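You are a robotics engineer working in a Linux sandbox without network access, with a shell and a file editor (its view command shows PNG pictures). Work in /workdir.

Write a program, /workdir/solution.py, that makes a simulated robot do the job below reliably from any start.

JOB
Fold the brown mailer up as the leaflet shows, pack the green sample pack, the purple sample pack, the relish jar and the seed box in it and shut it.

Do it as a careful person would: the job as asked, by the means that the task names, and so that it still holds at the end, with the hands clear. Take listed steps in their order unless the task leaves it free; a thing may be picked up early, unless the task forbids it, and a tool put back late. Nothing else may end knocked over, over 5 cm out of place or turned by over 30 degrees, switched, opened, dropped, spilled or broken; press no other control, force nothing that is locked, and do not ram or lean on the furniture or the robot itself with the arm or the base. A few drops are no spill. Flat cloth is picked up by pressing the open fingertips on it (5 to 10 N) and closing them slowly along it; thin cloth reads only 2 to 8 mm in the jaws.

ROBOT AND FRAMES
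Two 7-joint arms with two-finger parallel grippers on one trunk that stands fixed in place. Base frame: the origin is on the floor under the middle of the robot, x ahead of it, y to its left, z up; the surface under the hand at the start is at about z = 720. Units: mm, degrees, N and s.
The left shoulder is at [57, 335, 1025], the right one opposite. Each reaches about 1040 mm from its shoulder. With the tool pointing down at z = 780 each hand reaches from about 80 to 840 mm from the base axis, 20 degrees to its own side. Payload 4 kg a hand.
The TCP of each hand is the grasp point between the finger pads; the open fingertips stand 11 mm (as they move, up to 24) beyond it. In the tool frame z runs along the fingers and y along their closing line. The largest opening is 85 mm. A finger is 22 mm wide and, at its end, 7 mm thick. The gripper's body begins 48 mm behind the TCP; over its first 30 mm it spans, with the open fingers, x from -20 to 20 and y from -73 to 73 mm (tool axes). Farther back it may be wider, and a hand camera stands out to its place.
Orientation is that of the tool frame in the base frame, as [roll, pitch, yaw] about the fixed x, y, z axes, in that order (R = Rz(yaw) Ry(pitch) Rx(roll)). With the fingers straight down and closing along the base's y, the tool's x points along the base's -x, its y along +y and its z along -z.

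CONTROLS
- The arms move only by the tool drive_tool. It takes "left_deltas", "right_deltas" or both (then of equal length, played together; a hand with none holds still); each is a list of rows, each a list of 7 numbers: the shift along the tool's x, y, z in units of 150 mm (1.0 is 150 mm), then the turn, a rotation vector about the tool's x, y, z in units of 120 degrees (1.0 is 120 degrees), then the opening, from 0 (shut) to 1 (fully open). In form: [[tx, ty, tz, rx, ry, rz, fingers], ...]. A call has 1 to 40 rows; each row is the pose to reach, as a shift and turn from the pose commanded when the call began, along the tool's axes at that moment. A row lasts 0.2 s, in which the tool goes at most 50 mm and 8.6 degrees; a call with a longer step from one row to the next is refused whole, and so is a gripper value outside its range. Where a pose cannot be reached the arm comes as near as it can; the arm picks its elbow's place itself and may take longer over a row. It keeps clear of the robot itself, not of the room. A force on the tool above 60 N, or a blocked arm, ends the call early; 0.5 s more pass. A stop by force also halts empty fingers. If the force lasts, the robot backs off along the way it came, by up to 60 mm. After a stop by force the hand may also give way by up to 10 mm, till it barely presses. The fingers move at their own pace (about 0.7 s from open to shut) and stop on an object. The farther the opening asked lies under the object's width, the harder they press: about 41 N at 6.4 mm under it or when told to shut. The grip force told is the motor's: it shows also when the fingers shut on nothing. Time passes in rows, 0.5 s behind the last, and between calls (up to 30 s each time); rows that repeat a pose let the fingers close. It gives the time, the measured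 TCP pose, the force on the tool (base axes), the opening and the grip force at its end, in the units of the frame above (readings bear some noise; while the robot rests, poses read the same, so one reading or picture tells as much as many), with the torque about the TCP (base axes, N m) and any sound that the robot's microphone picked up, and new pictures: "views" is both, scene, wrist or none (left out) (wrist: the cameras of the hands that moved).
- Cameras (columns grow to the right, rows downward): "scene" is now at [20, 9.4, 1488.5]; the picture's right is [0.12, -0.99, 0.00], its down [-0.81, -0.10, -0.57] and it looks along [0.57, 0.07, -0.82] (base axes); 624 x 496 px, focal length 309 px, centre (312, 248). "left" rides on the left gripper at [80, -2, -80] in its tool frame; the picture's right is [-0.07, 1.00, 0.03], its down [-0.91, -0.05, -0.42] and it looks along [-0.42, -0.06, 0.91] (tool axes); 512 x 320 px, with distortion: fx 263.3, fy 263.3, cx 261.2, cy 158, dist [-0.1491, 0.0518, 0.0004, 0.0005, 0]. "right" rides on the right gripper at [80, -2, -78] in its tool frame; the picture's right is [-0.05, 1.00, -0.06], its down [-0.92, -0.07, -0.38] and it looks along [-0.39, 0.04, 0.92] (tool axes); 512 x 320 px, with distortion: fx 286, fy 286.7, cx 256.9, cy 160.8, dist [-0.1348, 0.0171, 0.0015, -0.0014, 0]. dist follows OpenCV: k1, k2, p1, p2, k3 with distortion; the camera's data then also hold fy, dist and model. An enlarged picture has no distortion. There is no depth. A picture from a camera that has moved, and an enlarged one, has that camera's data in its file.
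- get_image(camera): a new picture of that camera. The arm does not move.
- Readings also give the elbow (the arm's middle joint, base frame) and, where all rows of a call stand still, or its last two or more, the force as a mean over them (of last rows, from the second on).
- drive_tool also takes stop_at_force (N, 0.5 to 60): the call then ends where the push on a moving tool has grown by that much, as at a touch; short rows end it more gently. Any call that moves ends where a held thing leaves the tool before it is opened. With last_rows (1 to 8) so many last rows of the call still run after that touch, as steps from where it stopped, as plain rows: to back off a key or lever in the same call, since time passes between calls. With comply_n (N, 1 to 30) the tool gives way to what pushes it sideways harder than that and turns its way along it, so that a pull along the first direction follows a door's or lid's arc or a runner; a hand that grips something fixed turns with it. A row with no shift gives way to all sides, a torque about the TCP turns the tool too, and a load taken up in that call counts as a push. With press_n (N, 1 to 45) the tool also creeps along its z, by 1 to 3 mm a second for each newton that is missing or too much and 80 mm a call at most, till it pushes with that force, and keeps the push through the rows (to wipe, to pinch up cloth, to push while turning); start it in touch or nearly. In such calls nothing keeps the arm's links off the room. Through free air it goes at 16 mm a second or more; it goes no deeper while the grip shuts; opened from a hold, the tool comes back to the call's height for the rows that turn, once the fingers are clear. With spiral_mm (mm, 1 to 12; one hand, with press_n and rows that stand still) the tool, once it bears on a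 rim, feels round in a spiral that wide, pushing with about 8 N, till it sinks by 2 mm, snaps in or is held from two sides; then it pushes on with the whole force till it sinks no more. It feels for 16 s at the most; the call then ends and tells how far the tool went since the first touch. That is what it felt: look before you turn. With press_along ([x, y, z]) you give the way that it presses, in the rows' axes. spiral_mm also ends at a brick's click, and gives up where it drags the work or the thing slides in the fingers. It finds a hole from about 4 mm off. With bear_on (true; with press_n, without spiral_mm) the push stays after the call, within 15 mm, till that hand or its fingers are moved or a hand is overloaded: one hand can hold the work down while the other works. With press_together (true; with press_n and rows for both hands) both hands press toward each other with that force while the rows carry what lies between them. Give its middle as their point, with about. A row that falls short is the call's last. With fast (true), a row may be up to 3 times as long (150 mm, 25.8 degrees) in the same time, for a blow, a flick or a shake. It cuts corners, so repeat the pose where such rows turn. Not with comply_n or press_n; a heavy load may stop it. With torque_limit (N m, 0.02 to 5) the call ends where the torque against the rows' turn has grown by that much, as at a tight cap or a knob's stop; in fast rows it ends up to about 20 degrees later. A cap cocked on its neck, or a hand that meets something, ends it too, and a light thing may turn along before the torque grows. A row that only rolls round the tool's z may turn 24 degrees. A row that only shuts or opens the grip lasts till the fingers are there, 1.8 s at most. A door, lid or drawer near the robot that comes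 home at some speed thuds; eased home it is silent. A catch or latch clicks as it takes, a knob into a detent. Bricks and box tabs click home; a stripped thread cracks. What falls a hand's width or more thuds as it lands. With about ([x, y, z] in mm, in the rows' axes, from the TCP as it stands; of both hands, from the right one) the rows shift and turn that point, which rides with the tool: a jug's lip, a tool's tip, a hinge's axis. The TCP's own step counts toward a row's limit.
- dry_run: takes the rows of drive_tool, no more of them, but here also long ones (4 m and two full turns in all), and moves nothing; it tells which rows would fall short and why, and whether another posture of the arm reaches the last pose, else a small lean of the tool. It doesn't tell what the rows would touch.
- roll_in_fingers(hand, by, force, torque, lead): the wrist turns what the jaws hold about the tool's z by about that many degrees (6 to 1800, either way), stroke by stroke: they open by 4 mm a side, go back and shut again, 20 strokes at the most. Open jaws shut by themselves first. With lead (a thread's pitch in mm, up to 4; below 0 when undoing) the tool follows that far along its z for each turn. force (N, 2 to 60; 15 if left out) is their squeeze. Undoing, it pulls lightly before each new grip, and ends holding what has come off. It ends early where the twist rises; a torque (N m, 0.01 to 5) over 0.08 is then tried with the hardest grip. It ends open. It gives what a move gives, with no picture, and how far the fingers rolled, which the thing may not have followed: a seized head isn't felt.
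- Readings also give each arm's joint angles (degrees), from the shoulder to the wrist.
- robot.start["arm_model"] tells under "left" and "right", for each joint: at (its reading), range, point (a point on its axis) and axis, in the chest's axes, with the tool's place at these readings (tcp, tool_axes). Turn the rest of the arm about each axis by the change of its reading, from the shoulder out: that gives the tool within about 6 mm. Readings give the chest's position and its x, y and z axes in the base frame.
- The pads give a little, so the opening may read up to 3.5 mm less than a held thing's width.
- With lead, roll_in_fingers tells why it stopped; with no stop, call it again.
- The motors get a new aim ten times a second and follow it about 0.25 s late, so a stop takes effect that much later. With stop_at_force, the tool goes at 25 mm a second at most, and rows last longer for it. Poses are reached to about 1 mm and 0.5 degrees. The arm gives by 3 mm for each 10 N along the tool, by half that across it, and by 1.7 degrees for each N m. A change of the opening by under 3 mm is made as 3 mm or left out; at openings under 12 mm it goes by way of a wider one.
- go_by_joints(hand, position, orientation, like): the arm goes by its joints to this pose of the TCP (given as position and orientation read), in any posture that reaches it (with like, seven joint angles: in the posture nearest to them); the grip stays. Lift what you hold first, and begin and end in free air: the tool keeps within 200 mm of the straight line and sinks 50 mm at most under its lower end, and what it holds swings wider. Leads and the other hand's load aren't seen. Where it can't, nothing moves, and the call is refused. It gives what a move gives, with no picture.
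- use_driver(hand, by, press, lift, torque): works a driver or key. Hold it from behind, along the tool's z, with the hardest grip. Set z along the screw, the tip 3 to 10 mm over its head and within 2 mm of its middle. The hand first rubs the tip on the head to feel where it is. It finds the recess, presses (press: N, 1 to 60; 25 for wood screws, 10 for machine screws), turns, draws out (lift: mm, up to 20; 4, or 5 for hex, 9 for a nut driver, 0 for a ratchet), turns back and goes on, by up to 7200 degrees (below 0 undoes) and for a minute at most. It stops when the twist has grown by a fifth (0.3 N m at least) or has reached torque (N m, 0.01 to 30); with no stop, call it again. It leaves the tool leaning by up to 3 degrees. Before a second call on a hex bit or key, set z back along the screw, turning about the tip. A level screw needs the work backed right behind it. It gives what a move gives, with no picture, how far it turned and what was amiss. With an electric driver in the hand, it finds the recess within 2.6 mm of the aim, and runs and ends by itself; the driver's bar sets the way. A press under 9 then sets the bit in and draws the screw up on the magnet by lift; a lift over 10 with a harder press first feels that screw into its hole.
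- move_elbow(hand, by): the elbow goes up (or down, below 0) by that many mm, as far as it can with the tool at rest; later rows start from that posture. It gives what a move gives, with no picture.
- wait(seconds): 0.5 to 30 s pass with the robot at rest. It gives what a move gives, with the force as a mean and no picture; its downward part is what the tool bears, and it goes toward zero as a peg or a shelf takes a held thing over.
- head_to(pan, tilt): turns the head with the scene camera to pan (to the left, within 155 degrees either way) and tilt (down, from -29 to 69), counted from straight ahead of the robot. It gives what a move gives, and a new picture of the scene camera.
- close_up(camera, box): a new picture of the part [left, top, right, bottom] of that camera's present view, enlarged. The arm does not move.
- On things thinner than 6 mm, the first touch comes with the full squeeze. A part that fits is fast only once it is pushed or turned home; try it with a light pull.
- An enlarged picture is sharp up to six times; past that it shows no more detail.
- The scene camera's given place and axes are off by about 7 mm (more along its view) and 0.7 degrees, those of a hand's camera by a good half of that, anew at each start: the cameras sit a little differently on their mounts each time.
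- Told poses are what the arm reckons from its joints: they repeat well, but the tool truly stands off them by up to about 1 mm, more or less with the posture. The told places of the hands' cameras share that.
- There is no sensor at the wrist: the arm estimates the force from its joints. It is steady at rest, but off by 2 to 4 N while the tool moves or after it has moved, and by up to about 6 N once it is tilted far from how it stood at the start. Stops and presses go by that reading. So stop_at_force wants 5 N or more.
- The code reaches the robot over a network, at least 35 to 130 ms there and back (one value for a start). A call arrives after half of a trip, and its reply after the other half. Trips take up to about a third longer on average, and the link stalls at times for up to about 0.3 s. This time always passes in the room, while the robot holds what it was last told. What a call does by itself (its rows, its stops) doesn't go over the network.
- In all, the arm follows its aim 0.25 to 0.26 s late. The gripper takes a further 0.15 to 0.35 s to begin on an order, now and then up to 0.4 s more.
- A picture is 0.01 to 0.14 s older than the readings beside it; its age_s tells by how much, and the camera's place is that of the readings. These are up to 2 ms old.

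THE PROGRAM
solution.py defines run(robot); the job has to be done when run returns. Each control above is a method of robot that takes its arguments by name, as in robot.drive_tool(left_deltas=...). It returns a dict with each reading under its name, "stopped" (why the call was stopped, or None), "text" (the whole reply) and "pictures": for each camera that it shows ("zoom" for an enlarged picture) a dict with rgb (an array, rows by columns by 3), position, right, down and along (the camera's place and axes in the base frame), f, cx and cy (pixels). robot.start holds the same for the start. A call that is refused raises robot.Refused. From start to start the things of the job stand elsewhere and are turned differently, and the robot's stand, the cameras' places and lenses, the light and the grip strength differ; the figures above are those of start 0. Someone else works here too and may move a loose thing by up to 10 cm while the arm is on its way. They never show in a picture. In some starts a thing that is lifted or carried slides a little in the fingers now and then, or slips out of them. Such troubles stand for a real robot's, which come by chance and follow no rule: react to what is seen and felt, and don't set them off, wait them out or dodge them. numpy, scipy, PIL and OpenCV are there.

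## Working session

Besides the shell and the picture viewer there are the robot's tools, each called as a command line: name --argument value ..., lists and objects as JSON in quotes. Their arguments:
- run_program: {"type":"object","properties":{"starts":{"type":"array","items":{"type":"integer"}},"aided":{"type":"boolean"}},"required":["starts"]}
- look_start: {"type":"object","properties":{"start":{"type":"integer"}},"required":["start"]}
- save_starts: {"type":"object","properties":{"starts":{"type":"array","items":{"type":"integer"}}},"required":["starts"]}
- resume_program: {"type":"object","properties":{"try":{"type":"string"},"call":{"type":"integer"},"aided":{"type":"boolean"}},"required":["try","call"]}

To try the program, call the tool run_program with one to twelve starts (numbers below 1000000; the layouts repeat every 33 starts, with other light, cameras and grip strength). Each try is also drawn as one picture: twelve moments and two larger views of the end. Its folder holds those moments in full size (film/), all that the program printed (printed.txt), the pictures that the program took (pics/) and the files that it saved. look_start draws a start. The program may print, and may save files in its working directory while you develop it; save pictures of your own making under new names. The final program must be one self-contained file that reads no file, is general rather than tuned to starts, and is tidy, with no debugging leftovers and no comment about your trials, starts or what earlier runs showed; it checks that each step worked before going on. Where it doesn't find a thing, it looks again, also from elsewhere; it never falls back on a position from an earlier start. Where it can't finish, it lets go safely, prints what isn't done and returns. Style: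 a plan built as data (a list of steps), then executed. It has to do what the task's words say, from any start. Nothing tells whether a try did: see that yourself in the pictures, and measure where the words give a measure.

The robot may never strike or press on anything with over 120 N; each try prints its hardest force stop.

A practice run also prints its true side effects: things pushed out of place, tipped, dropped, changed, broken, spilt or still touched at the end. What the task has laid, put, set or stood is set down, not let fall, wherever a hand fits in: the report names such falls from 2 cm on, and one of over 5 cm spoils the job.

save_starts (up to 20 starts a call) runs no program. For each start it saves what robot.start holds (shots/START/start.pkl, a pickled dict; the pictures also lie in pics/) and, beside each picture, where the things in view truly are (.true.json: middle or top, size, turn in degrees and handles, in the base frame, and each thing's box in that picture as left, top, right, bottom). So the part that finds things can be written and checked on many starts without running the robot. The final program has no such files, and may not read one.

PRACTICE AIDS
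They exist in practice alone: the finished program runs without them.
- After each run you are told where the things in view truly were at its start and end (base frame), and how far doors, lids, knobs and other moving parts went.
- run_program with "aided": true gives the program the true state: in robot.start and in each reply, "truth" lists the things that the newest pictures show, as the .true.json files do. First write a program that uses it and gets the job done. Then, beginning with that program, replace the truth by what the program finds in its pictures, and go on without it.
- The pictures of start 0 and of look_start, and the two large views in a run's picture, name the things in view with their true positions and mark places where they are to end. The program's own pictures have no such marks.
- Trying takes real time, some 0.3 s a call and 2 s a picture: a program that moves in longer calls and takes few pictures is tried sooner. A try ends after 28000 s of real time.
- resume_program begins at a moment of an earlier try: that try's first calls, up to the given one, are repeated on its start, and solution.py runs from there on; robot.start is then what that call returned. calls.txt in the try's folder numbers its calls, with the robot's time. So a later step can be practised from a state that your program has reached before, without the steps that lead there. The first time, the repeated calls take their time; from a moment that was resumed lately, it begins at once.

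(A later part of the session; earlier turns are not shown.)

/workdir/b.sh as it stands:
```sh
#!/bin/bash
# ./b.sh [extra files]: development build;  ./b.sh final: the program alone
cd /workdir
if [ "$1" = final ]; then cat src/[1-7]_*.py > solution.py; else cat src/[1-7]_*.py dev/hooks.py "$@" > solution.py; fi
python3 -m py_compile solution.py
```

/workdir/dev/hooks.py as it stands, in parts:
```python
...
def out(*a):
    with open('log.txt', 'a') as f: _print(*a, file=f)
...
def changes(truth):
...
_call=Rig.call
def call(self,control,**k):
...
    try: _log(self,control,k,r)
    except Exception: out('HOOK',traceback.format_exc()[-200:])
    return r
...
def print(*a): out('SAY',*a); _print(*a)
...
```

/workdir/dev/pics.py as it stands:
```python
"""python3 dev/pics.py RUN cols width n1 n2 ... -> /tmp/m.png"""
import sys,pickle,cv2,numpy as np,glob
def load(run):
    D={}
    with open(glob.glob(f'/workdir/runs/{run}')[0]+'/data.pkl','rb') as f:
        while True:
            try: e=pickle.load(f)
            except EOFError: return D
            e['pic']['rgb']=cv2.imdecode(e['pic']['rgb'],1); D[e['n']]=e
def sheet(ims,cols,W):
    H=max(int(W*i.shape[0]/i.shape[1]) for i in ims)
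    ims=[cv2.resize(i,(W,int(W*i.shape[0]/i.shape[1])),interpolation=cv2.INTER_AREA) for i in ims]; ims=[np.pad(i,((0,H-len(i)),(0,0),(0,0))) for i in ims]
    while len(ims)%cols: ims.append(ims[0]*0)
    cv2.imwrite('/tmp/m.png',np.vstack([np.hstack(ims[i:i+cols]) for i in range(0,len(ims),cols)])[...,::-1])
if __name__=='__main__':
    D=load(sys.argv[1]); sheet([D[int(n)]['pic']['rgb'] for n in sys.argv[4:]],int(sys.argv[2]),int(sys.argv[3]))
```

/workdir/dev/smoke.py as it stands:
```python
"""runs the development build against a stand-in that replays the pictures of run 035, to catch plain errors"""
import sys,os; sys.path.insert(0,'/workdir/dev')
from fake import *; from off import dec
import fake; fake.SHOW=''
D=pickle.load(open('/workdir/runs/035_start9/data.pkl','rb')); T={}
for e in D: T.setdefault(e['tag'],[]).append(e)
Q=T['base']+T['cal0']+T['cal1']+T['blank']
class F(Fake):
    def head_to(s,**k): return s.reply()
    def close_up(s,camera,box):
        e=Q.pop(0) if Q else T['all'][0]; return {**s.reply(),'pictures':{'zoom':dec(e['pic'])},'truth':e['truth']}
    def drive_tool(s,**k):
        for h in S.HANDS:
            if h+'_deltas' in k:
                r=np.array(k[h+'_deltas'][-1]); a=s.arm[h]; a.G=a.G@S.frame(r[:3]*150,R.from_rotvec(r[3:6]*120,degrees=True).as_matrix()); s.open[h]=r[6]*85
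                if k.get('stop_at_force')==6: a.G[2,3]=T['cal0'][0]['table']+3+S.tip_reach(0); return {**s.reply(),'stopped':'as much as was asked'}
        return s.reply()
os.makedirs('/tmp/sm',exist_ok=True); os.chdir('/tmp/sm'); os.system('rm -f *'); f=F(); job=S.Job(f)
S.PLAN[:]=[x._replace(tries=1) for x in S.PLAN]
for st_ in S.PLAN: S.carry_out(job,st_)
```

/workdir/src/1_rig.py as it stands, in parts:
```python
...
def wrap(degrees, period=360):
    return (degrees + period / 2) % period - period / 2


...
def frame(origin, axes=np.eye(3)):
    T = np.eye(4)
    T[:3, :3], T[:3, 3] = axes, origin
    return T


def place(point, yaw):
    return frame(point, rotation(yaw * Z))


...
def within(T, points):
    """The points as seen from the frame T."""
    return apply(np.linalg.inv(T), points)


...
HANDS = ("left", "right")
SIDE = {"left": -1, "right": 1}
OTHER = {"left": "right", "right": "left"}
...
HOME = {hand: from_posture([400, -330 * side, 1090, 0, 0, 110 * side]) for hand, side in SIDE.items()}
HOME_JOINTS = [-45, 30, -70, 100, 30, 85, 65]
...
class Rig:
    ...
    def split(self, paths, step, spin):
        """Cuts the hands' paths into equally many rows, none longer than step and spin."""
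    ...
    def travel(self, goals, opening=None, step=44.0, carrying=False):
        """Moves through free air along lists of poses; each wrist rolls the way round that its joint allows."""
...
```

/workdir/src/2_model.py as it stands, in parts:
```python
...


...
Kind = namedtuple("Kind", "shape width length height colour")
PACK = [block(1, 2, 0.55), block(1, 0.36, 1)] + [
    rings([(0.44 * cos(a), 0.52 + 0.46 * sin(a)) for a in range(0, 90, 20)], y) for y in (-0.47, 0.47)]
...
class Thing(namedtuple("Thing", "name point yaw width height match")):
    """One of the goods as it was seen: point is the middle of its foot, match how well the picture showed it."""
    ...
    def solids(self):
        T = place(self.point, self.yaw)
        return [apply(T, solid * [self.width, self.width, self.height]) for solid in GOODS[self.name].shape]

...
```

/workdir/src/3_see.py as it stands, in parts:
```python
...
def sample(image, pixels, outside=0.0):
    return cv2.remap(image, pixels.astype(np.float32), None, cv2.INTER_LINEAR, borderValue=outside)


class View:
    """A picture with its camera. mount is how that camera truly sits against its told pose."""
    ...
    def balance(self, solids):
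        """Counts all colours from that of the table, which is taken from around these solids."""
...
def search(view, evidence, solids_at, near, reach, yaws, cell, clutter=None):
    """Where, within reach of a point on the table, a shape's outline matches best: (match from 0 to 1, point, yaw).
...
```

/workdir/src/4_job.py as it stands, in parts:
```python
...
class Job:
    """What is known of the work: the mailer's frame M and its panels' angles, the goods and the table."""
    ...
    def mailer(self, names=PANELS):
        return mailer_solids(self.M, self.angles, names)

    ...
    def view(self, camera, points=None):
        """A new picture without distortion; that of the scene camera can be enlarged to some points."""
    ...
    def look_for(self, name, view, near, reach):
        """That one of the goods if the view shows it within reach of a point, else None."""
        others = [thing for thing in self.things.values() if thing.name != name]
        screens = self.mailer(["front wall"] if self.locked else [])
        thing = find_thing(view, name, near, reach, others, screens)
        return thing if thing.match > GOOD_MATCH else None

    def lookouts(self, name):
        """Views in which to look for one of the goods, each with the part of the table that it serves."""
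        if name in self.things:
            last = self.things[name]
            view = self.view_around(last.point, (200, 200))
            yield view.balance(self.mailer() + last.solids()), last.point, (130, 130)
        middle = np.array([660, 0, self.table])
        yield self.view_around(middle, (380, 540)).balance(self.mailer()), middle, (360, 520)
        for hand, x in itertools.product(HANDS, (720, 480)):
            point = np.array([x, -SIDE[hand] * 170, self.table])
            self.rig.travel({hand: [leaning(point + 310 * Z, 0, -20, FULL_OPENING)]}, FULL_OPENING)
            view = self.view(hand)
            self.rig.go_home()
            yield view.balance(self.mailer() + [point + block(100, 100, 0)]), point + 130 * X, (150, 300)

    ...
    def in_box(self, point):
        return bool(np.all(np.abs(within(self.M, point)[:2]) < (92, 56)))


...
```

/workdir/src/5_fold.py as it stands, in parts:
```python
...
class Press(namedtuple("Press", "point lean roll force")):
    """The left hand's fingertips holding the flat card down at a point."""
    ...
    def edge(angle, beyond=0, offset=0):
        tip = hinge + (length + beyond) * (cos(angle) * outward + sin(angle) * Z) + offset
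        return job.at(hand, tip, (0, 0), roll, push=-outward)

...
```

View /tmp/m.png

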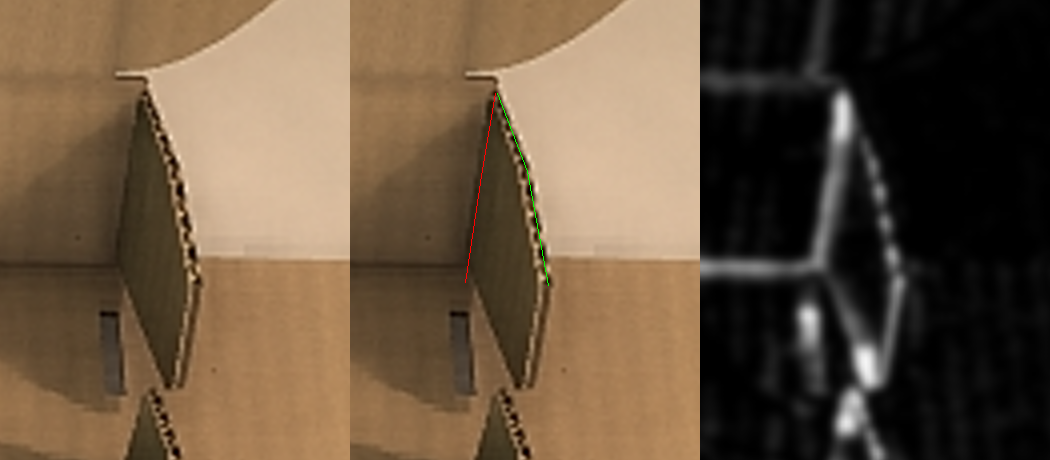

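```bash
cd /workdir && cat > dev/ed.py <<'E'
import glob
def sub(old,new,n=1):
    hits=[f for f in sorted(glob.glob('/workdir/src/[1-7]_*.py'))+['/workdir/dev/hooks.py'] if old in open(f).read()]
    assert len(hits)==1,(hits,old); s=open(hits[0]).read(); assert s.count(old)==n,(s.count(old),old)
    open(hits[0],'w').write(s.replace(old,new))
E
cat > /tmp/e.py <<'E'
import sys; sys.path.insert(0,'/workdir/dev'); from ed import sub
sub("np.clip(lines / 0.3, 0, 1)","np.clip(lines / 0.18, 0, 1)")
sub("total += 25 * sample(view.cut","total += 12 * sample(view.cut")
sub("lambda v: np.minimum((v.dark - 0.55) / 0.25 - 5 * v.yellow, (0.15 - v.green) / 0.1)),","purple),")
sub('''Kind(PACK, 36, 2, 33.5,
                               purple),''','''Kind(PACK, 36, 2, 33.5, purple),''')
sub('''# A kind's shape is''','''def purple(view):
    """Dark, but neither brown like shaded card nor green."""
    return np.minimum(np.minimum((view.dark - 0.55) / 0.25, 0.7) - 9 * view.yellow, (0.15 - view.green) / 0.1)


# A kind's shape is''')
sub("clutter = np.maximum(colour, np.clip((view.dark - 0.7) / 0.2, -1, 0))","clutter = np.maximum(colour, np.clip(np.minimum((view.dark - 0.7) / 0.2, -2 * view.card), -1, 0))")
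sub("Press((-15, 25), (33, 0), 180, 42)","Press((-15, 25), (33, 0), 180, 41)")
sub("Press((-40, 135), (35, 0), 170, 42)","Press((-40, 135), (35, 0), 170, 39)")
sub("Press((145, -25), (45, 0), 170, 38)","Press((145, -25), (45, 0), 170, 31)")
sub("GIVE_PER_NEWTON = 0.52","GIVE_PER_NEWTON = 0.65")
sub("57.5, 180, 17, 45,","57.5, 180, 21, 45,")
sub("51.3, 0, 15, 54,","51.3, 0, 18, 54,")
sub("57.4, 150, 16, 54,","57.4, 150, 17, 54,")
sub('''    rig, other, hinge, outward = job.rig, OTHER[hand], np.array([*hinge, 0.0]), np.array([*outward, 0.0])
''','''    rig, other, hinge, outward = job.rig, OTHER[hand], np.array([*hinge, 0.0]), np.array([*outward, 0.0])
    press += 2 * job.retries
''')
sub("self.things, self.locked = {}, set()","self.things, self.locked, self.retries = {}, set(), 0")
sub("    for _ in range(step.tries):","    for job.retries in range(step.tries):")
sub('''        self.call("go_by_joints", hand=hand, position=HOME[hand][:3, 3].tolist(), orientation=orientation.tolist(),
                  like=HOME_JOINTS)
        self.aim[hand] = HOME[hand]
''','''        for detour in (70 * Z, 120 * X, 100 * SIDE[hand] * Y, None):
            try:
                self.call("go_by_joints", hand=hand, position=HOME[hand][:3, 3].tolist(),
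                          orientation=orientation.tolist(), like=HOME_JOINTS)
                break
            except Trouble:
                self.travel({hand: [HOME[hand] if detour is None else frame(detour) @ HOME[hand]]})
        self.aim[hand] = HOME[hand]
''')
sub("    c=changes(r.get('truth'))\n","    c=changes(r.get('truth'))\n    if f.f_code.co_name=='go_home' and control=='drive_tool': s+=' '.join(f\"{h[0]}J{[int(a) for a in r[h+'_joint angles']]}\".replace(' ','') for h in HANDS if h+'_deltas' in k)+' '\n")
sub("truth=r.get('truth'),M=job.M","truth=r.get('truth'),tr=dict(_truth),M=job.M")
sub("    r=_call(self,control,**k); _n[1]+=1\n","    try: r=_call(self,control,**k); _n[1]+=1\n    except Trouble as t: out('REFUSED',k.get('hand'),t); raise\n")
E
python3 /tmp/e.py; ./b.sh final
cat > dev/ev3.py <<'E'
"""re-runs find_thing on all logged pictures of goods:  python3 dev/ev3.py RUNGLOB [min error to list]"""
import sys; sys.path.insert(0,'/workdir/dev')
from pics import *; from off import *
for run in sorted(glob.glob('/workdir/runs/'+sys.argv[1])):
    run=run.split('/')[-1]; D=load(run); done=set(); o=[]
    for n,e in D.items():
        if e['by'] not in ('lookouts','pick') or not e['things']: continue
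        th={k:S.Thing(*t) for k,t in e['things'].items()}; name=[k for k in th if k in e['step']]
        if not name: continue
        name=name[0]; t=th[name]; key=(e['step'],e['by'],e['cam'],*np.round(t.point/10))
        if key in done or (e['by']=='lookouts' and e['cam']!='scene'): continue
        done.add(key); job=S.Job.__new__(S.Job); job.M,job.angles,job.things,job.locked=e['M'],e['angles'],th,e['locked']
        v=S.View(e['pic'],e['cam'],e['mounts'][e['cam']]).balance(job.mailer()+t.solids()); S.GOOD_MATCH=0
        f=job.look_for(name,v,t.point,(130,130) if e['by']=='lookouts' else (30,30))
        T=[x for x in e['truth'] or [] if name.endswith(x['name'])]
        if not f: o.append(f"{n}:{name[:4]} none"); continue
        s=f"{n}:{name[:4]}{e['cam'][0].upper()}{'*'*job.in_box(f.point)} {f.match:.2f}"
        if T:
            x=min(T,key=lambda x:np.linalg.norm(x['centre'][:2]-f.point[:2])); d=S.within(S.place(x['centre'],x['yaw']),f.point)
            s+=f" {d[0]:.0f},{d[1]:.0f} y{S.wrap(f.yaw-x['yaw'],180)*(name!='relish jar'):.0f} w{f.width-x['size'][0]:.1f}"
        o.append(s)
    print(run,' | '.join(o).replace('-0,','0,').replace('-0 ','0 '))
E
python3 dev/ev3.py '038*'; python3 dev/off.py 3 7 9 18 20 27 | grep "gree \[" | sed 's/  */ /g'
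```

```text
038_start2 9:greeS 0.77 -1,-1 y0 w-1.1 | 10:greeR 0.73 -2,0 y1 w-1.2 | 11:greeS 0.77 -1,0 y0 w-1.3 | 12:purpS 0.81 2,-2 y-1 w0.3 | 13:purpL 0.72 0,0 y0 w-0.3 | 14:purpS 0.84 1,1 y-1 w0.8 | 15:reliS 0.84 2,-1 y0 w0.2 | 16:seedS 0.70 0,1 y0 w-1.0 | 17:seedR 0.66 -1,1 y0 w-0.5 | 18:seedS 0.70 0,1 y0 w-1.2 | 32:greeS 0.77 -1,0 y0 w-1.3 | 33:greeR 0.79 0,0 y0 w-0.1 | 35:greeS* 0.75 1,-1 y0 w-1.2
 gree [ 0.4 -0.9] y1 w-1.3 m0.77; purp [-0.4 -0.9] y-0 w0.0 m0.81; reli [0.6 0.6] y27 w1.4 m0.77; seed [-0.2 0.7] y2 w-1.6 m0.73;
 gree [ 0.8 -0.4] y1 w-0.8 m0.73; purp [-1.2 2.4] y0 w0.5 m0.81; reli [-2.8 -1.3] y-51 w-0.4 m0.74; seed [1.3 0.4] y3 w-0.9 m0.74;
 gree [1.9 1.4] y1 w0.2 m0.74; purp [-0.7 0.3] y-1 w1.4 m0.79; reli [-0.7 0. ] y55 w1.7 m0.86; seed [1.5 1.5] y-0 w-0.6 m0.81;
 gree [-0.6 0.5] y-1 w-2.8 m0.71; purp [-0.4 -1.7] y0 w-0.2 m0.78; seed [2.2 1.8] y-1 w-1.4 m0.82; reli [0.2 0.9] y57 w2.1 m0.62;
 gree [-0.5 2.2] y-3 w-1.0 m0.70; purp [-0.1 2.2] y-2 w1.5 m0.85; seed [0.4 2.2] y-1 w-2.0 m0.77; reli [-0.2 -0.1] y-31 w-1.1 m0.77;
 gree [-2.1 -1.9] y-1 w-1.8 m0.81; purp [-2.6 -0.7] y0 w-0.5 m0.87; seed [2.4 3.4] y-7 w1.4 m0.76; reli [0.9 3.6] y-70 w-1.3 m0.86;
```

```bash
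cd /workdir && ./b.sh && python3 dev/smoke.py 2>&1 | tail -5 | cut -c1-150; grep -c HOOK /tmp/sm/log.txt
```

```text
0
```

run_program --starts '[9,20,68]' --aided true

```text
start 9: the program ran to its end; ended at 884 s after 436 calls; force stops 0; side effects: none; picture: runs/039_start9/film.png
truly, at the start (base frame, mm): brown mailer middle [639.0, 253.0, 714.0], turned -156.0 degrees; sample pack middle [844.0, -130.0, 730.0], turned 79.0 degrees; brown mailer inside top [640.0, 250.0, 715.0], turned -156.0 degrees; sample pack middle [550.0, 449.0, 730.0], turned 108.0 degrees; relish jar middle [682.0, 469.0, 730.0], turned -56.0 degrees; seed box middle [592.0, -143.0, 722.0], turned 93.0 degrees; brown mailer front wall middle [604.0, 331.0, 714.0], turned to 0.0 degrees (shut 90.0, open 0.0); brown mailer left front ear middle [714.0, 379.0, 714.0], turned to -0.0 degrees (shut 90.0, open 0.0); brown mailer right front ear middle [495.0, 281.0, 714.0], turned to -0.0 degrees (shut 90.0, open 0.0); brown mailer right lid wing middle [609.0, 54.0, 714.0], turned to 0.0 degrees (shut 90.0, open 0.0); brown mailer right back ear middle [563.0, 128.0, 714.0], turned to 0.0 degrees (shut 90.0, open 0.0); spray bottle middle [375.0, 588.0, 847.0], turned -146.0 degrees; brown mailer right inner wall middle [464.0, 175.0, 714.0], turned to 0.0 degrees (shut 90.0, open 0.0); brown mailer left outer wall middle [755.0, 305.0, 714.0], turned to -0.0 degrees (shut 90.0, open 0.0); brown mailer right wall top middle [493.0, 188.0, 714.0], turned to 0.0 degrees (shut 90.0, open 0.0); brown mailer left wall top middle [785.0, 318.0, 714.0], turned to 0.0 degrees (shut 90.0, open 0.0)
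truly, at the end (base frame, mm): brown mailer middle [521.0, -12.0, 714.0], turned -90.0 degrees; sample pack middle [841.0, -191.0, 730.0], turned 90.0 degrees; brown mailer inside top [525.0, -12.0, 715.0], turned -90.0 degrees; sample pack middle [550.0, 449.0, 730.0], turned 108.0 degrees; relish jar middle [645.0, 483.0, 730.0], turned -146.0 degrees; seed box middle [361.0, 304.0, 722.0], turned 90.0 degrees; brown mailer right lid wing middle [574.0, -121.0, 828.0], turned to 7.5 degrees (shut 90.0, open 0.0); spray bottle middle [374.0, 588.0, 847.0], turned -143.0 degrees; brown mailer left lid wing middle [578.0, 96.0, 828.0], turned to 1.3 degrees (shut 90.0, open 0.0); brown mailer right wall top middle [520.0, -145.0, 763.0], turned to 54.4 degrees (shut 90.0, open 0.0); brown mailer right inner wall middle [520.0, -118.0, 777.0], turned to 50.2 degrees (shut 90.0, open 0.0); brown mailer tuck flap middle [564.0, -12.0, 903.0], turned to 31.7 degrees (shut 90.0, open 0.0); brown mailer left wall top middle [521.0, 83.0, 772.0], turned to 92.6 degrees (shut 90.0, open 0.0); brown mailer right front ear middle [489.0, -107.0, 741.0], turned to 89.1 degrees (shut 90.0, open 0.0); brown mailer right outer wall middle [520.0, -129.0, 737.0], turned to 51.7 degrees (shut 90.0, open 0.0); brown mailer left front ear middle [490.0, 83.0, 741.0], turned to 89.5 degrees (shut 90.0, open 0.0)
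truly, parts that move: brown mailer front wall turns from 90 (shut) to 0 (open) degrees: 0 at the start, -0.1 to 157.7 on the way, 90.9 at the end; brown mailer left front ear turns from 90 (shut) to 0 (open) degrees: -0 at the start, -68.1 to 171.1 on the way, 89.5 at the end; brown mailer right front ear turns from 90 (shut) to 0 (open) degrees: -0 at the start, -67.5 to 172 on the way, 89.1 at the end; brown mailer right lid wing turns from 90 (shut) to 0 (open) degrees: 0 at the start, 0 to 13 on the way, 7.5 at the end; brown mailer right back ear turns from 90 (shut) to 0 (open) degrees: 0 at the start, -43.5 to 156.9 on the way, 86.4 at the end; brown mailer right inner wall turns from 90 (shut) to 0 (open) degrees: 0 at the start, 0 to 99.8 on the way, 50.2 at the end; brown mailer left outer wall turns from 90 (shut) to 0 (open) degrees: -0 at the start, -0.1 to 90.7 on the way, 89.5 at the end; brown mailer right wall top turns from 90 (shut) to 0 (open) degrees: 0 at the start, 0 to 98.7 on the way, 54.4 at the end
Trying to roll the left inner wall in: the inner wall does not close on the ears
Trying to roll the left inner wall in: the inner wall does not close on the ears
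Trying to roll the right inner wall in: the inner wall does not close on the ears
Trying to roll the right inner wall in: the inner wall does not close on the ears
Trying to roll the right inner wall in: the inner wall does not close on the ears
Trying to roll the right inner wall in: the inner wall does not close on the ears
Not done: roll the right inner wall in; pack the green sample pack; pack the purple sample pack; pack the relish jar; pack the seed box; fold the left wing of the lid; fold the right wing of the lid; tuck the flap in and shut the lid.

start 20: the program ran to its end; ended at 770 s after 391 calls; force stops 0; side effects: none; picture: runs/039_start20/film.png
truly, at the start (base frame, mm): brown mailer middle [607.0, -96.0, 713.0], turned 139.0 degrees; sample pack middle [815.0, -278.0, 728.0], turned 85.0 degrees; brown mailer inside top [604.0, -99.0, 715.0], turned 139.0 degrees; sample pack middle [985.0, 118.0, 728.0], turned 90.0 degrees; relish jar middle [539.0, 169.0, 730.0], turned -149.0 degrees; seed box middle [719.0, -300.0, 721.0], turned -150.0 degrees; brown mailer left lid wing middle [578.0, -296.0, 713.0], turned to 0.0 degrees (shut 90.0, open 0.0); brown mailer tuck flap middle [444.0, -285.0, 713.0], turned to -0.0 degrees (shut 90.0, open 0.0); brown mailer lid middle [496.0, -224.0, 713.0], turned to -0.0 degrees (shut 90.0, open 0.0); brown mailer left back ear middle [643.0, -238.0, 713.0], turned to 0.0 degrees (shut 90.0, open 0.0); brown mailer right front ear middle [571.0, 46.0, 713.0], turned to -0.0 degrees (shut 90.0, open 0.0); brown mailer right inner wall middle [462.0, 29.0, 713.0], turned to 0.0 degrees (shut 90.0, open 0.0); brown mailer back wall middle [551.0, -161.0, 713.0], turned to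 -0.0 degrees (shut 90.0, open 0.0); brown mailer right wall top middle [486.0, 8.0, 713.0], turned to 0.0 degrees (shut 90.0, open 0.0); brown mailer right outer wall middle [510.0, -13.0, 713.0], turned to -0.0 degrees (shut 90.0, open 0.0); brown mailer left outer wall middle [703.0, -179.0, 713.0], turned to -0.0 degrees (shut 90.0, open 0.0)
truly, at the end (base frame, mm): brown mailer middle [514.0, -13.0, 713.0], turned -89.0 degrees; sample pack middle [824.0, -325.0, 728.0], turned 60.0 degrees; brown mailer inside top [518.0, -13.0, 715.0], turned -89.0 degrees; sample pack middle [850.0, 146.0, 728.0], turned 86.0 degrees; relish jar middle [480.0, 303.0, 730.0], turned 121.0 degrees; seed box middle [720.0, -384.0, 721.0], turned -90.0 degrees; brown mailer right inner wall middle [517.0, -170.0, 782.0], turned to 31.0 degrees (shut 90.0, open 0.0); brown mailer right lid wing middle [576.0, -120.0, 827.0], turned to 1.3 degrees (shut 90.0, open 0.0); brown mailer left lid wing middle [572.0, 97.0, 827.0], turned to 1.4 degrees (shut 90.0, open 0.0); brown mailer right wall top middle [516.0, -158.0, 753.0], turned to 1.3 degrees (shut 90.0, open 0.0); brown mailer tuck flap middle [562.0, -12.0, 903.0], turned to 33.3 degrees (shut 90.0, open 0.0); brown mailer left wall top middle [511.0, 120.0, 762.0], turned to 55.3 degrees (shut 90.0, open 0.0); brown mailer left inner wall middle [512.0, 93.0, 775.0], turned to 52.5 degrees (shut 90.0, open 0.0); brown mailer right front ear middle [482.0, -109.0, 742.0], turned to 89.0 degrees (shut 90.0, open 0.0); brown mailer right outer wall middle [516.0, -134.0, 732.0], turned to 39.7 degrees (shut 90.0, open 0.0); brown mailer left front ear middle [479.0, 82.0, 742.0], turned to 88.6 degrees (shut 90.0, open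 0.0)
truly, parts that move: brown mailer left lid wing turns from 90 (shut) to 0 (open) degrees: 0 at the start, 0 to 9.5 on the way, 1.4 at the end; brown mailer tuck flap turns from 90 (shut) to 0 (open) degrees: -0 at the start, -0 to 71.2 on the way, 33.3 at the end; brown mailer lid turns from 90 (shut) to 0 (open) degrees: -0 at the start, -0.2 to 9.4 on the way, 1.2 at the end; brown mailer left back ear turns from 90 (shut) to 0 (open) degrees: 0 at the start, -40.8 to 157.8 on the way, 84.6 at the end; brown mailer right front ear turns from 90 (shut) to 0 (open) degrees: -0 at the start, -55.3 to 172 on the way, 89 at the end; brown mailer right inner wall turns from 90 (shut) to 0 (open) degrees: 0 at the start, 0 to 66.6 on the way, 31 at the end; brown mailer back wall turns from 90 (shut) to 0 (open) degrees: -0 at the start, -0 to 151.7 on the way, 87.4 at the end; brown mailer right wall top turns from 90 (shut) to 0 (open) degrees: 0 at the start, 0 to 7.7 on the way, 1.3 at the end
Trying to roll the left inner wall in: the inner wall does not close on the ears
Trying to roll the left inner wall in: the inner wall does not close on the ears
Trying to roll the left inner wall in: the inner wall does not close on the ears
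Trying to roll the left inner wall in: the inner wall does not close on the ears
Not done: roll the left inner wall in; roll the right inner wall in; pack the green sample pack; pack the purple sample pack; pack the relish jar; pack the seed box; fold the left wing of the lid; fold the right wing of the lid; tuck the flap in and shut the lid.

start 68: the program ran to its end; ended at 683 s after 346 calls; force stops 0; side effects: none; picture: runs/039_start68/film.png
truly, at the start (base frame, mm): brown mailer middle [462.0, -13.0, 722.0], turned -110.0 degrees; sample pack middle [705.0, -334.0, 738.0], turned -49.0 degrees; brown mailer inside top [466.0, -14.0, 723.0], turned -110.0 degrees; sample pack middle [737.0, 140.0, 738.0], turned -112.0 degrees; relish jar middle [702.0, 282.0, 738.0], turned -94.0 degrees; seed box middle [558.0, -294.0, 729.0], turned 107.0 degrees; brown mailer right back ear middle [501.0, -154.0, 722.0], turned to 0.0 degrees (shut 90.0, open 0.0); brown mailer right lid wing middle [586.0, -172.0, 722.0], turned to 0.0 degrees (shut 90.0, open 0.0); brown mailer right wall top middle [408.0, -163.0, 722.0], turned to 0.0 degrees (shut 90.0, open 0.0); brown mailer right inner wall middle [397.0, -193.0, 722.0], turned to 0.0 degrees (shut 90.0, open 0.0); brown mailer right outer wall middle [419.0, -133.0, 722.0], turned to -0.0 degrees (shut 90.0, open 0.0); brown mailer back wall middle [543.0, -42.0, 722.0], turned to -0.0 degrees (shut 90.0, open 0.0); brown mailer lid middle [621.0, -70.0, 722.0], turned to -0.0 degrees (shut 90.0, open 0.0); brown mailer left inner wall middle [527.0, 167.0, 722.0], turned to 0.0 degrees (shut 90.0, open 0.0); brown mailer left wall top middle [516.0, 137.0, 722.0], turned to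 0.0 degrees (shut 90.0, open 0.0); brown mailer right front ear middle [342.0, -97.0, 722.0], turned to -0.0 degrees (shut 90.0, open 0.0)
truly, at the end (base frame, mm): brown mailer middle [497.0, -47.0, 722.0], turned -89.0 degrees; sample pack middle [690.0, -312.0, 738.0], turned -1.0 degrees; brown mailer inside top [501.0, -47.0, 723.0], turned -89.0 degrees; sample pack middle [750.0, 156.0, 738.0], turned -180.0 degrees; relish jar middle [702.0, 282.0, 738.0], turned -94.0 degrees; seed box middle [600.0, -340.0, 729.0], turned 91.0 degrees; brown mailer right inner wall middle [500.0, -217.0, 777.0], turned to 29.3 degrees (shut 90.0, open 0.0); brown mailer right lid wing middle [561.0, -154.0, 836.0], turned to 1.3 degrees (shut 90.0, open 0.0); brown mailer tuck flap middle [550.0, -46.0, 911.0], turned to 32.8 degrees (shut 90.0, open 0.0); brown mailer right wall top middle [499.0, -199.0, 751.0], turned to 1.2 degrees (shut 90.0, open 0.0); brown mailer right front ear middle [466.0, -143.0, 751.0], turned to 89.5 degrees (shut 90.0, open 0.0); brown mailer right outer wall middle [499.0, -171.0, 736.0], turned to 28.3 degrees (shut 90.0, open 0.0); brown mailer left lid wing middle [558.0, 62.0, 836.0], turned to 1.4 degrees (shut 90.0, open 0.0); brown mailer right back ear middle [533.0, -147.0, 751.0], turned to 78.3 degrees (shut 90.0, open 0.0); brown mailer left wall top middle [496.0, 87.0, 771.0], turned to 50.4 degrees (shut 90.0, open 0.0); brown mailer lid middle [560.0, -46.0, 835.0], turned to 1.1 degrees (shut 90.0, open 0.0)
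truly, parts that move: brown mailer right back ear turns from 90 (shut) to 0 (open) degrees: 0 at the start, -49.6 to 154.7 on the way, 78.3 at the end; brown mailer right lid wing turns from 90 (shut) to 0 (open) degrees: 0 at the start, 0 to 2.1 on the way, 1.3 at the end; brown mailer right wall top turns from 90 (shut) to 0 (open) degrees: 0 at the start, 0 to 7.9 on the way, 1.2 at the end; brown mailer right inner wall turns from 90 (shut) to 0 (open) degrees: 0 at the start, 0 to 64.3 on the way, 29.3 at the end; brown mailer right outer wall turns from 90 (shut) to 0 (open) degrees: -0 at the start, -0.1 to 87.3 on the way, 28.3 at the end; brown mailer back wall turns from 90 (shut) to 0 (open) degrees: -0 at the start, -0 to 153.5 on the way, 86.3 at the end; brown mailer lid turns from 90 (shut) to 0 (open) degrees: -0 at the start, -2.9 to 9.4 on the way, 1.1 at the end; brown mailer left inner wall turns from 90 (shut) to 0 (open) degrees: 0 at the start, 0 to 97.1 on the way, 56.5 at the end
Trying to roll the left inner wall in: the inner wall does not close on the ears
Trying to roll the left inner wall in: the inner wall does not close on the ears
Trying to roll the left inner wall in: the inner wall does not close on the ears
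Trying to roll the left inner wall in: the inner wall does not close on the ears
Not done: roll the left inner wall in; roll the right inner wall in; pack the green sample pack; pack the purple sample pack; pack the relish jar; pack the seed box; fold the left wing of the lid; fold the right wing of the lid; tuck the flap in and shut the lid.
```

```bash
cd /workdir && cat > dev/sum.py <<'E'
"""short account of the newest run (or RUNGLOB): only steps that were repeated, troubled or misjudged"""
import sys,glob,re
g=sys.argv[1] if len(sys.argv)>1 else sorted(glob.glob('/workdir/runs/*'))[-1].split('/')[-1][:3]+'_*'
for d in sorted(glob.glob('/workdir/runs/'+g)):
    T=open(d+'/log.txt').read(); print('==',d.split('/')[-1])
    for b in T.split('STEP ')[1:]:
        L=b.split('\n'); locs=[l for l in L if l.startswith(' LOC')]; odd=[l for l in L if re.match('SAY|HOOK|CRASH|REFUSED|\\w*Error',l)]
        bad=[l for l in locs if any(abs(int(a)-int(c))>6 for a,c in re.findall(r'=(-?\d+)\((-?\d+)\)',l)) or float(re.search(r'edge([\d.]+)',l)[1])<.75]
        if odd or bad or len(locs)>1+2*('turn the' in L[0]) or b.count(' PICK')>1:
            print(' ',L[0]); last=None
            for l in L:
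                if (l in locs or l in odd or l.startswith(' PICK')) and l!=last: print('    ',re.sub(' +',' ',l)[:150]); last=l
E
python3 dev/sum.py
```

```text
== 039_start20
  6 #74 [134] turn the blank's front to the robot
      LOC [-1.3 0.4 0.5] edge0.95
      LOC [-0.9 -0.3 0.4] edge0.94
      LOC [-1.2 -0.2 0.3] edge0.93
      LOC [-0.2 -0.1 0.1] edge0.93
      LOC [-0.4 -0.5 0. ] edge0.93
      LOC [-1.1 -0.6 0.5] edge0.93
  12 #188 [372] fold the left ears in
     REFUSED left go_by_joints was refused: it found no way there; nothing moved
      LOC [-0.5 -0.6 -0.2] edge0.95 LbE=82(82) LfE=90(89) bW=75(75) fW=90(90)
  15 #239 [498] raise the right side wall
      LOC [-0.3 -0.1 0.2] edge0.97 RoW=45(42) RiW=24(31) bW=77(77)
  16 #257 [534] roll the left inner wall in
     SAY Trying to roll the left inner wall in: the inner wall does not close on the ears
      LOC [-0. -0.5 0.4] edge0.97 LoW=57(51) LWt=8(55) LiW=91(40)
     SAY Trying to roll the left inner wall in: the inner wall does not close on the ears
      LOC [-0.1 -0.7 0.5] edge0.97 LoW=57(52) LWt=11(55) LiW=93(43)
     SAY Trying to roll the left inner wall in: the inner wall does not close on the ears
      LOC [ 0.4 -0.2 -0.1] edge0.97 LoW=56(52) LWt=15(55) LiW=94(49)
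     SAY Trying to roll the left inner wall in: the inner wall does not close on the ears
      LOC [-0.3 -0.2 0.2] edge0.97 LoW=56(52) LWt=19(55) LiW=95(52)
     SAY Not done: roll the left inner wall in; roll the right inner wall in; pack the green sample pack; pack the purple sample pack; pack the relish jar;
== 039_start68
  12 #143 [275] fold the left ears in
     REFUSED left go_by_joints was refused: it found no way there; nothing moved
      LOC [0.6 0.2 0. ] edge0.89 LbE=83(82) LfE=88(88) bW=77(77) fW=89(90)
  16 #212 [438] roll the left inner wall in
     SAY Trying to roll the left inner wall in: the inner wall does not close on the ears
      LOC [ 0.5 -0. -0.5] edge0.97 LoW=52(51) LWt=65(50) LiW=33(46)
     SAY Trying to roll the left inner wall in: the inner wall does not close on the ears
      LOC [ 1. -0. -0.4] edge0.97 LoW=52(51) LWt=70(50) LiW=36(53)
     SAY Trying to roll the left inner wall in: the inner wall does not close on the ears
      LOC [ 1. 0.3 -0.3] edge0.97 LoW=52(51) LWt=69(50) LiW=39(55)
     SAY Trying to roll the left inner wall in: the inner wall does not close on the ears
      LOC [ 1.5 -0.1 -0.3] edge0.96 LoW=52(52) LWt=69(50) LiW=41(56)
     SAY Not done: roll the left inner wall in; roll the right inner wall in; pack the green sample pack; pack the purple sample pack; pack the relish jar;
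== 039_start9
  16 #207 [462] roll the left inner wall in
     SAY Trying to roll the left inner wall in: the inner wall does not close on the ears
      LOC [1.4 1.1 0.5] edge0.97 LoW=57(51) LWt=7(55) LiW=92(41)
     SAY Trying to roll the left inner wall in: the inner wall does not close on the ears
      LOC [ 1.2 1.2 -0.2] edge0.97 LoW=55(49) LWt=11(55) LiW=92(45)
      LOC [ 0.8 0.7 -0.1] edge1.00 LoW=90(90)
  17 #308 [650] roll the right inner wall in
     SAY Trying to roll the right inner wall in: the inner wall does not close on the ears
      LOC [ 1.1 1. -0.5] edge0.97 RoW=58(51) RWt=3(53) RiW=87(34)
     SAY Trying to roll the right inner wall in: the inner wall does not close on the ears
      LOC [0.9 0.8 0.2] edge0.98 RoW=57(52) RWt=8(54) RiW=89(39)
     SAY Trying to roll the right inner wall in: the inner wall does not close on the ears
      LOC [ 0.8 0.8 -0.2] edge0.97 RoW=56(52) RWt=14(54) RiW=88(43)
     SAY Trying to roll the right inner wall in: the inner wall does not close on the ears
      LOC [ 0.8 0.8 -0.4] edge0.98 RoW=56(52) RWt=18(54) RiW=90(50)
     SAY Not done: roll the right inner wall in; pack the green sample pack; pack the purple sample pack; pack the relish jar; pack the seed box; fold the 
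```

```bash
cd /workdir; for r in 038_start2 039_start20 039_start68; do echo == $r; sed -n '/^STEP 16 /,/^ LOC/p' runs/$r/log.txt | grep -E "roll_side|seat_back|front_wall_held" | sed -n '3,27p' | sed -E 's/ \[[0-9]+\] [a-z_]+//; s/ M=[^ ]*//; s/ (tuck|lid|LlidWg|RlidWg|RbE|RfE|RoW|RiW|RWt)=[-0-9]+//g; s/\.[0-9]?//g' | cut -c1-130; done
```

```text
== 038_start2
  #220:868 r[42 -56 26] F[3 -5 20] o2/29
  #221:1034 r[42 -57 26] F[2 -3 20] o3/29 fW=88
  #222:1015 l[-112 124 121] F[0 2 0] o0/27 
  #223:1016 l[-112 43 122] F[1 5 1] o0/27 fW=92 LbE=88
  #224:1017 l[-195 84 122] F[3 2 1] o0/28 fW=87 bW=88
  #225:1036 l[-200 -8 80] F[0 2 1] o0/28 fW=88 LoW=39
  #226:1037 l[-102 -8 68] F[-1 2 -1] o0/27 fW=87 LoW=89 LbE=89
  #227:1038 l[-91 -6 62] F[-9 1 19] o0/24 LWt=78 LiW=28 LoW=91 LfE=116 LbE=104
  #228:1039 LWt=79 LiW=26
  #229:1040 l[-170 -7 84] F[1 0 -1] o0/27 LWt=43 LoW=51 LfE=90
  #230:1015 l[-112 124 122] F[3 1 1] o0/27 bW=85 LbE=83
  #231:1016 l[-115 48 124] F[-1 10 5] o0/27 fW=92 LbE=88
  #232:1017 l[-195 85 122 ] F[2 1 -1] o0/27 fW=87 bW=88
  #233:1043 l[-151 -7 89] F[3 1 -1] o55/0 LoW=50 LbE=85
  #234:1044 l[-78 -8 49] F[0 1 1] o54/0 LWt=55 LiW=39 LoW=87 LbE=89 stopped in row 11 (left hand): the held thing left the tool; t
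  #235:1044 l[-76 -7 50 ] F[-1 1 1] o54/1 LWt=53 LoW=89
  #236:1046 l[-87 -7 28] F[-3 0 3] o22/3 LWt=92 LiW=66 LoW=90 LbE=90
  #237:1049 l[-90 -7 29 ] F[-2 1 -2] o19/8 LiW=71 LoW=89 LbE=89
  #238:1049 l[-93 -8 31] F[-1 1 -2] o14/14 LWt=75 LiW=96
  #239:1050 l[-94 -7 31] F[-1 1 -2] o9/34 LWt=72 LiW=108 LoW=90 LbE=90
  #240:1053 l[-94 -7 29] F[-2 0 5] o9/34 LWt=80 LiW=101 heard: click, click
  #241:1054 l[-94 -7 30] F[1 0 -2] o30/0 LiW=100
  #242:1055 l[-93 -15 78] F[0 1 -3] o30/0 
  #243:1058 l[-93 -8 72 ] F[1 1 0] o0/25 
  #244:1061 l[-93 -8 70] F[0 0 0] o0/25 LWt=93 LiW=87
== 039_start20
  #260:877 r[41 -55 25] F[4 -5 18] o2/29
  #261:1044 r[41 -56 25] F[3 -4 17] o2/29 fW=87
  #262:1025 l[-112 125 122 ] F[1 -3 2] o0/27 
  #263:1026 l[-112 44 122] F[2 0 4] o0/27 fW=92 LbE=88
  #264:1027 l[-195 85 121] F[2 -3 3] o0/28 fW=87 bW=90
  #265:1046 l[-200 -7 79] F[1 -1 1] o0/27 LoW=40
  #266:1047 l[-103 -8 68] F[0 -3 2] o0/27 LoW=88 LbE=89
  #267:1048 l[-91 -7 60] F[-5 -4 17] o0/28 LWt=98 LiW=30 LoW=91 LfE=95 LbE=95
  #268:1049 
  #269:1050 l[-169 -8 84] F[3 -2 2] o0/27 LWt=54 LoW=51 LfE=89
  #270:1025 l[-113 124 122] F[3 -3 2] o0/27 bW=88
  #271:1026 l[-114 47 123 ] F[0 3 5] o0/27 fW=92 LWt=55 LbE=87
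  #272:1027 l[-193 85 122 ] F[1 -4 2] o0/27 fW=87 bW=89
  #273:1053 l[-150 -8 89] F[1 -2 3] o55/0 LWt=54 LoW=50 LbE=86
  #274:1054 l[-77 -7 49] F[0 -2 2] o54/0 LWt=58 LiW=32 LoW=90 LfE=90 LbE=90
  #275:1056 l[-88 -6 29] F[-2 1 5] o25/2 LWt=95 LiW=55
  #276:1059 l[-91 -7 29] F[0 0 1] o19/12 LWt=96 LiW=65 LoW=89 LfE=89
  #277:1059 l[-92 -7 30] F[4 0 -5] o18/32 LWt=91 LiW=73 LbE=89
  #278:1060 l[-93 -8 30] F[5 0 -6] o18/31 LWt=90 LiW=74 fW=88
  #279:1064 l[-92 -7 32] F[2 -1 1] o30/1 LWt=87 LiW=63 LoW=88 fW=87
  #280:1065 l[-96 -14 78] F[0 0 1] o30/0 LiW=42 LWt=60 LoW=56 LbE=86
== 039_start68
  #215:877 r[42 -55 26] F[2 -6 19] o2/22
  #216:1044 r[42 -56 26] F[2 -6 19] o2/22 fW=88
  #217:1025 l[-111 124 122] F[1 0 1] o0/21 
  #218:1026 l[-112 44 122] F[2 4 0] o0/22 fW=92 LbE=82 bW=89
  #219:1027 l[-194 84 122] F[1 0 0] o0/22 fW=87 bW=87
  #220:1046 l[-200 -8 80] F[0 2 1] o0/22 fW=88 LoW=30
  #221:1047 l[-102 -8 68 ] F[-2 0 0] o0/22 fW=87 LoW=89 LbE=89
  #222:1048 l[-90 -7 62] F[-6 -2 21] o0/16 LWt=79 LiW=24 LoW=91 LfE=118 LbE=103
  #223:1049 LWt=80 LiW=23 LbE=102
  #224:1050 l[-169 -8 85] F[0 1 0] o0/22 LiW=25 LWt=44 LoW=51 LfE=89
  #225:1025 l[-112 125 121] F[0 1 0] o0/22 bW=84 LbE=83
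  #226:1026 l[-114 48 124] F[-1 9 2] o0/22 fW=92 LiW=26 LbE=85 bW=88
  #227:1027 l[-195 84 122] F[2 1 1] o0/21 fW=87 bW=87
  #228:1053 l[-150 -8 89] F[-1 1 0] o55/0 LoW=49 LbE=84
  #229:1054 l[-76 -8 49] F[-2 -1 0] o54/0 LWt=55 LiW=37 LoW=90 LfE=90 LbE=90
  #230:1056 l[-88 -7 29] F[-2 0 4] o25/2 LWt=89 LiW=64
  #231:1059 l[-91 -7 29] F[-2 3 1] o19/6 LWt=92 LiW=71 LoW=89 LfE=89 LbE=89 fW=88
  #232:1059 l[-92 -7 31] F[3 2 -4] o17/15 LWt=85 LiW=81 fW=89
  #233:1060 l[-93 -7 31] F[3 2 -2] o16/27 LWt=81 LiW=87
  #234:1064 l[-93 -7 32] F[1 1 0] o30/0 LWt=78 LiW=76 LoW=88 fW=88
  #235:1065 l[-95 -15 78] F[0 0 1] o29/0 LiW=49 fW=87 LWt=55 LoW=56 LbE=84
```

```bash
cd /workdir && ls runs | tail -22 | tr '\n' ' '; sed -n '/^def roll_side/,/^def [a-z_]*(job)/p' runs/034_start101/solution.py | head -70; for r in runs/034_*; do echo == $r; grep -A14 -m2 -E "^\[?[0-9 ]*\]? ?iron" $r/log.txt | cut -c1-170 | head -0; done; grep -n -E "iron|squeez|astride|click" runs/034_start101/log.txt | head -30 | cut -c1-200
```

```text
032_start2 033_start2 034_start101 034_start134 034_start35 034_start68 035_start18 035_start20 035_start27 035_start3 035_start7 035_start9 036_start2 036_start20 036_start9 037_start2 037_start20 037_start9 038_start2 039_start20 039_start68 039_start9 def roll_side(job, hand, spread, press=16):
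    rig = job.rig
    job.locate()
    grip_front(job, OTHER[hand])
    seat_back(job, hand)
    def edge(angle, radius, offset=(0, 0, 0)):
        return job.at(hand, np.array([163.1 + radius * cos(angle), -29, radius * sin(angle)]) + offset, (0, 0), 150, push=-X)
    rig.travel({hand: [edge(0, 68, 80 * Z), edge(0, 68, 10 * Z)]}, jaws={hand: 0})
    rig.drive({hand: [edge(0, 64, -2.5 * Z)]}, step=6)
    brace = grip_pose(job, OTHER[hand], 18)
    brace[:3, 3] += job.M[:3, 0] * SIDE[hand] * press * 0.7
    rig.drive({hand: [edge(0, 57.4 - press, -2.5 * Z)], OTHER[hand]: [brace]}, step=4)
    job.log('push')
    rig.drive({hand: [edge(a, 57.4, -X * press) for a in range(0, 55, 3)]})
    job.log('lifted', [hand])
    rig.drive({hand: [edge(50, 64), edge(35, 80)], OTHER[hand]: [grip_pose(job, OTHER[hand], 18)]}, step=15)
    job.angles[hand + ' inner wall'] = 28
    job.log('pried', [])

    def closed(x, z, lean):
        return job.at(hand, (x, -8, z), (lean, -6), 180), 0
    def astride(inner, outer):
        (x, z), (dx, dz) = np.add(inner, outer) / 2, np.subtract(outer, inner)
        opening = math.hypot(dx, dz)
        return job.at(hand, (x, -8, z), (math.degrees(math.atan2(-dz, dx)), -6), 180, opening), opening
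    brace = job.M @ frame((0, -56.5, 0), turn(X, spread)) @ frame((0, 56.5, 0)) @ np.linalg.inv(job.M) @ grip_pose(job, OTHER[hand], 18)
    rig.travel({hand: [closed(243, 30, 10)[0], closed(235, 6, 10)[0]], OTHER[hand]: [brace]})
    def go(*stations):
        for s in stations:
            rig.drive({hand: [s], OTHER[hand]: [brace]}, step=6, spin=4)
            job.log('roll', [hand])
    rig.drive({hand: [closed(*s) for s in ((215, 12, 10), (201, 38, 10), (180, 60, 15), (156, 78, 20), (132, 89, 25), (108, 94, 30), (82, 94, 30), (70, 91, 30))]}, step=12)
    job.log('raised', [hand])
    rig.drive({hand: [closed(*s) for s in ((108, 96, 30), (135, 92, 30), (175, 85, 35), (168, 52, 45), (150, 52, 45), (125, 65, 45), (103, 68, 45))]}, step=25)
    rig.drive({hand: [closed(93, 63, 40), closed(88, 57, 35), closed(89, 52, 15)]}, step=4, spin=4)
    rig.call('wait', seconds=2)
    job.log('ironed', [hand])
    rig.drive({hand: [closed(100, 70, 15), closed(160, 85, 35), astride((131, 109), (170, 70))]}, step=25)
    rig.drive({hand: [astride((89, 75), (130, 30)), astride((73, 84), (113, 34)), astride((62, 86), (100, 35)), astride((54, 64), (100, 35))]}, step=12)
    go(astride((57, 42), (100, 32)), astride((63, 29), (100, 28)), astride((75, 27), (100, 27)), astride((83, 29), (100, 29)), astride((89, 32), (100, 32)))
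    def shut(z):
        return job.at(hand, (94.8, -8, z), (0, -6), 180, 10), 0
    go(shut(32), shut(20), shut(13), shut(6))
    job.angles.update({f'{hand} {p}': 90 for p in ('outer wall', 'wall top', 'inner wall')})
    go(shut(15), (shut(15)[0], 30))
    rig.drive({hand: [job.at(hand, (95, -15, 75), (0, -6), 180)]})
    job.log('off', [hand])
    go(closed(95, 72, 0), closed(95, 60, 0), closed(95, 53, 0), closed(95, 44, 0), closed(95, 70, 0))
    rig.drive({hand: [job.at(hand, (95, -15, 100), (0, -6), 180)]})
    ungrip_front(job, OTHER[hand])
    job.log('side', [])
    job.rest()


def seat_back(job, hand):
    rig = job.rig
    def P(x, y):
        return job.at(hand, (x, y, 118), (45, 0), 170)
    rig.travel({hand: [P(190, 60), P(180, 125), P(112, 125)]}, jaws={hand: 0})
    rig.drive({hand: [P(112, 45)]}, step=12)
    job.log('seat', [hand])
    rig.drive({hand: [P(112, 85), P(190, 85)]})
    job.log('seated', [])


LID_HINGE = np.array([56.5, 59.5])


def on_lid(lid, height, depth=0.0):
    """(y, z) of the point this far up the lid and this far in front of its middle plane."""
== runs/034_start101
== runs/034_start134
== runs/034_start35
== runs/034_start68
39:[246] ironed: r tip[89.6 -7.  62.8] err[ 0.7  0.9 10.7] F[ 6.4 -1.3 21.3] o0.0/33N | M508,-1,722 y-90 t0 RWt=73 RbE=129 RfE=147 RiW=23 RoW=94 fW=85 
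53:[267] SOUND heard: click, click
66:[315] ironed: l tip[-91.5  -6.3  61.3] err[-2.4  1.7  9.3] F[-9.4 -4.5 20.6] o0.0/35N | M508,-2,722 y-91 t0 LWt=97 LbE=96 LfE=97 LiW=30 LoW=91 
80:[336] SOUND heard: click, click
```

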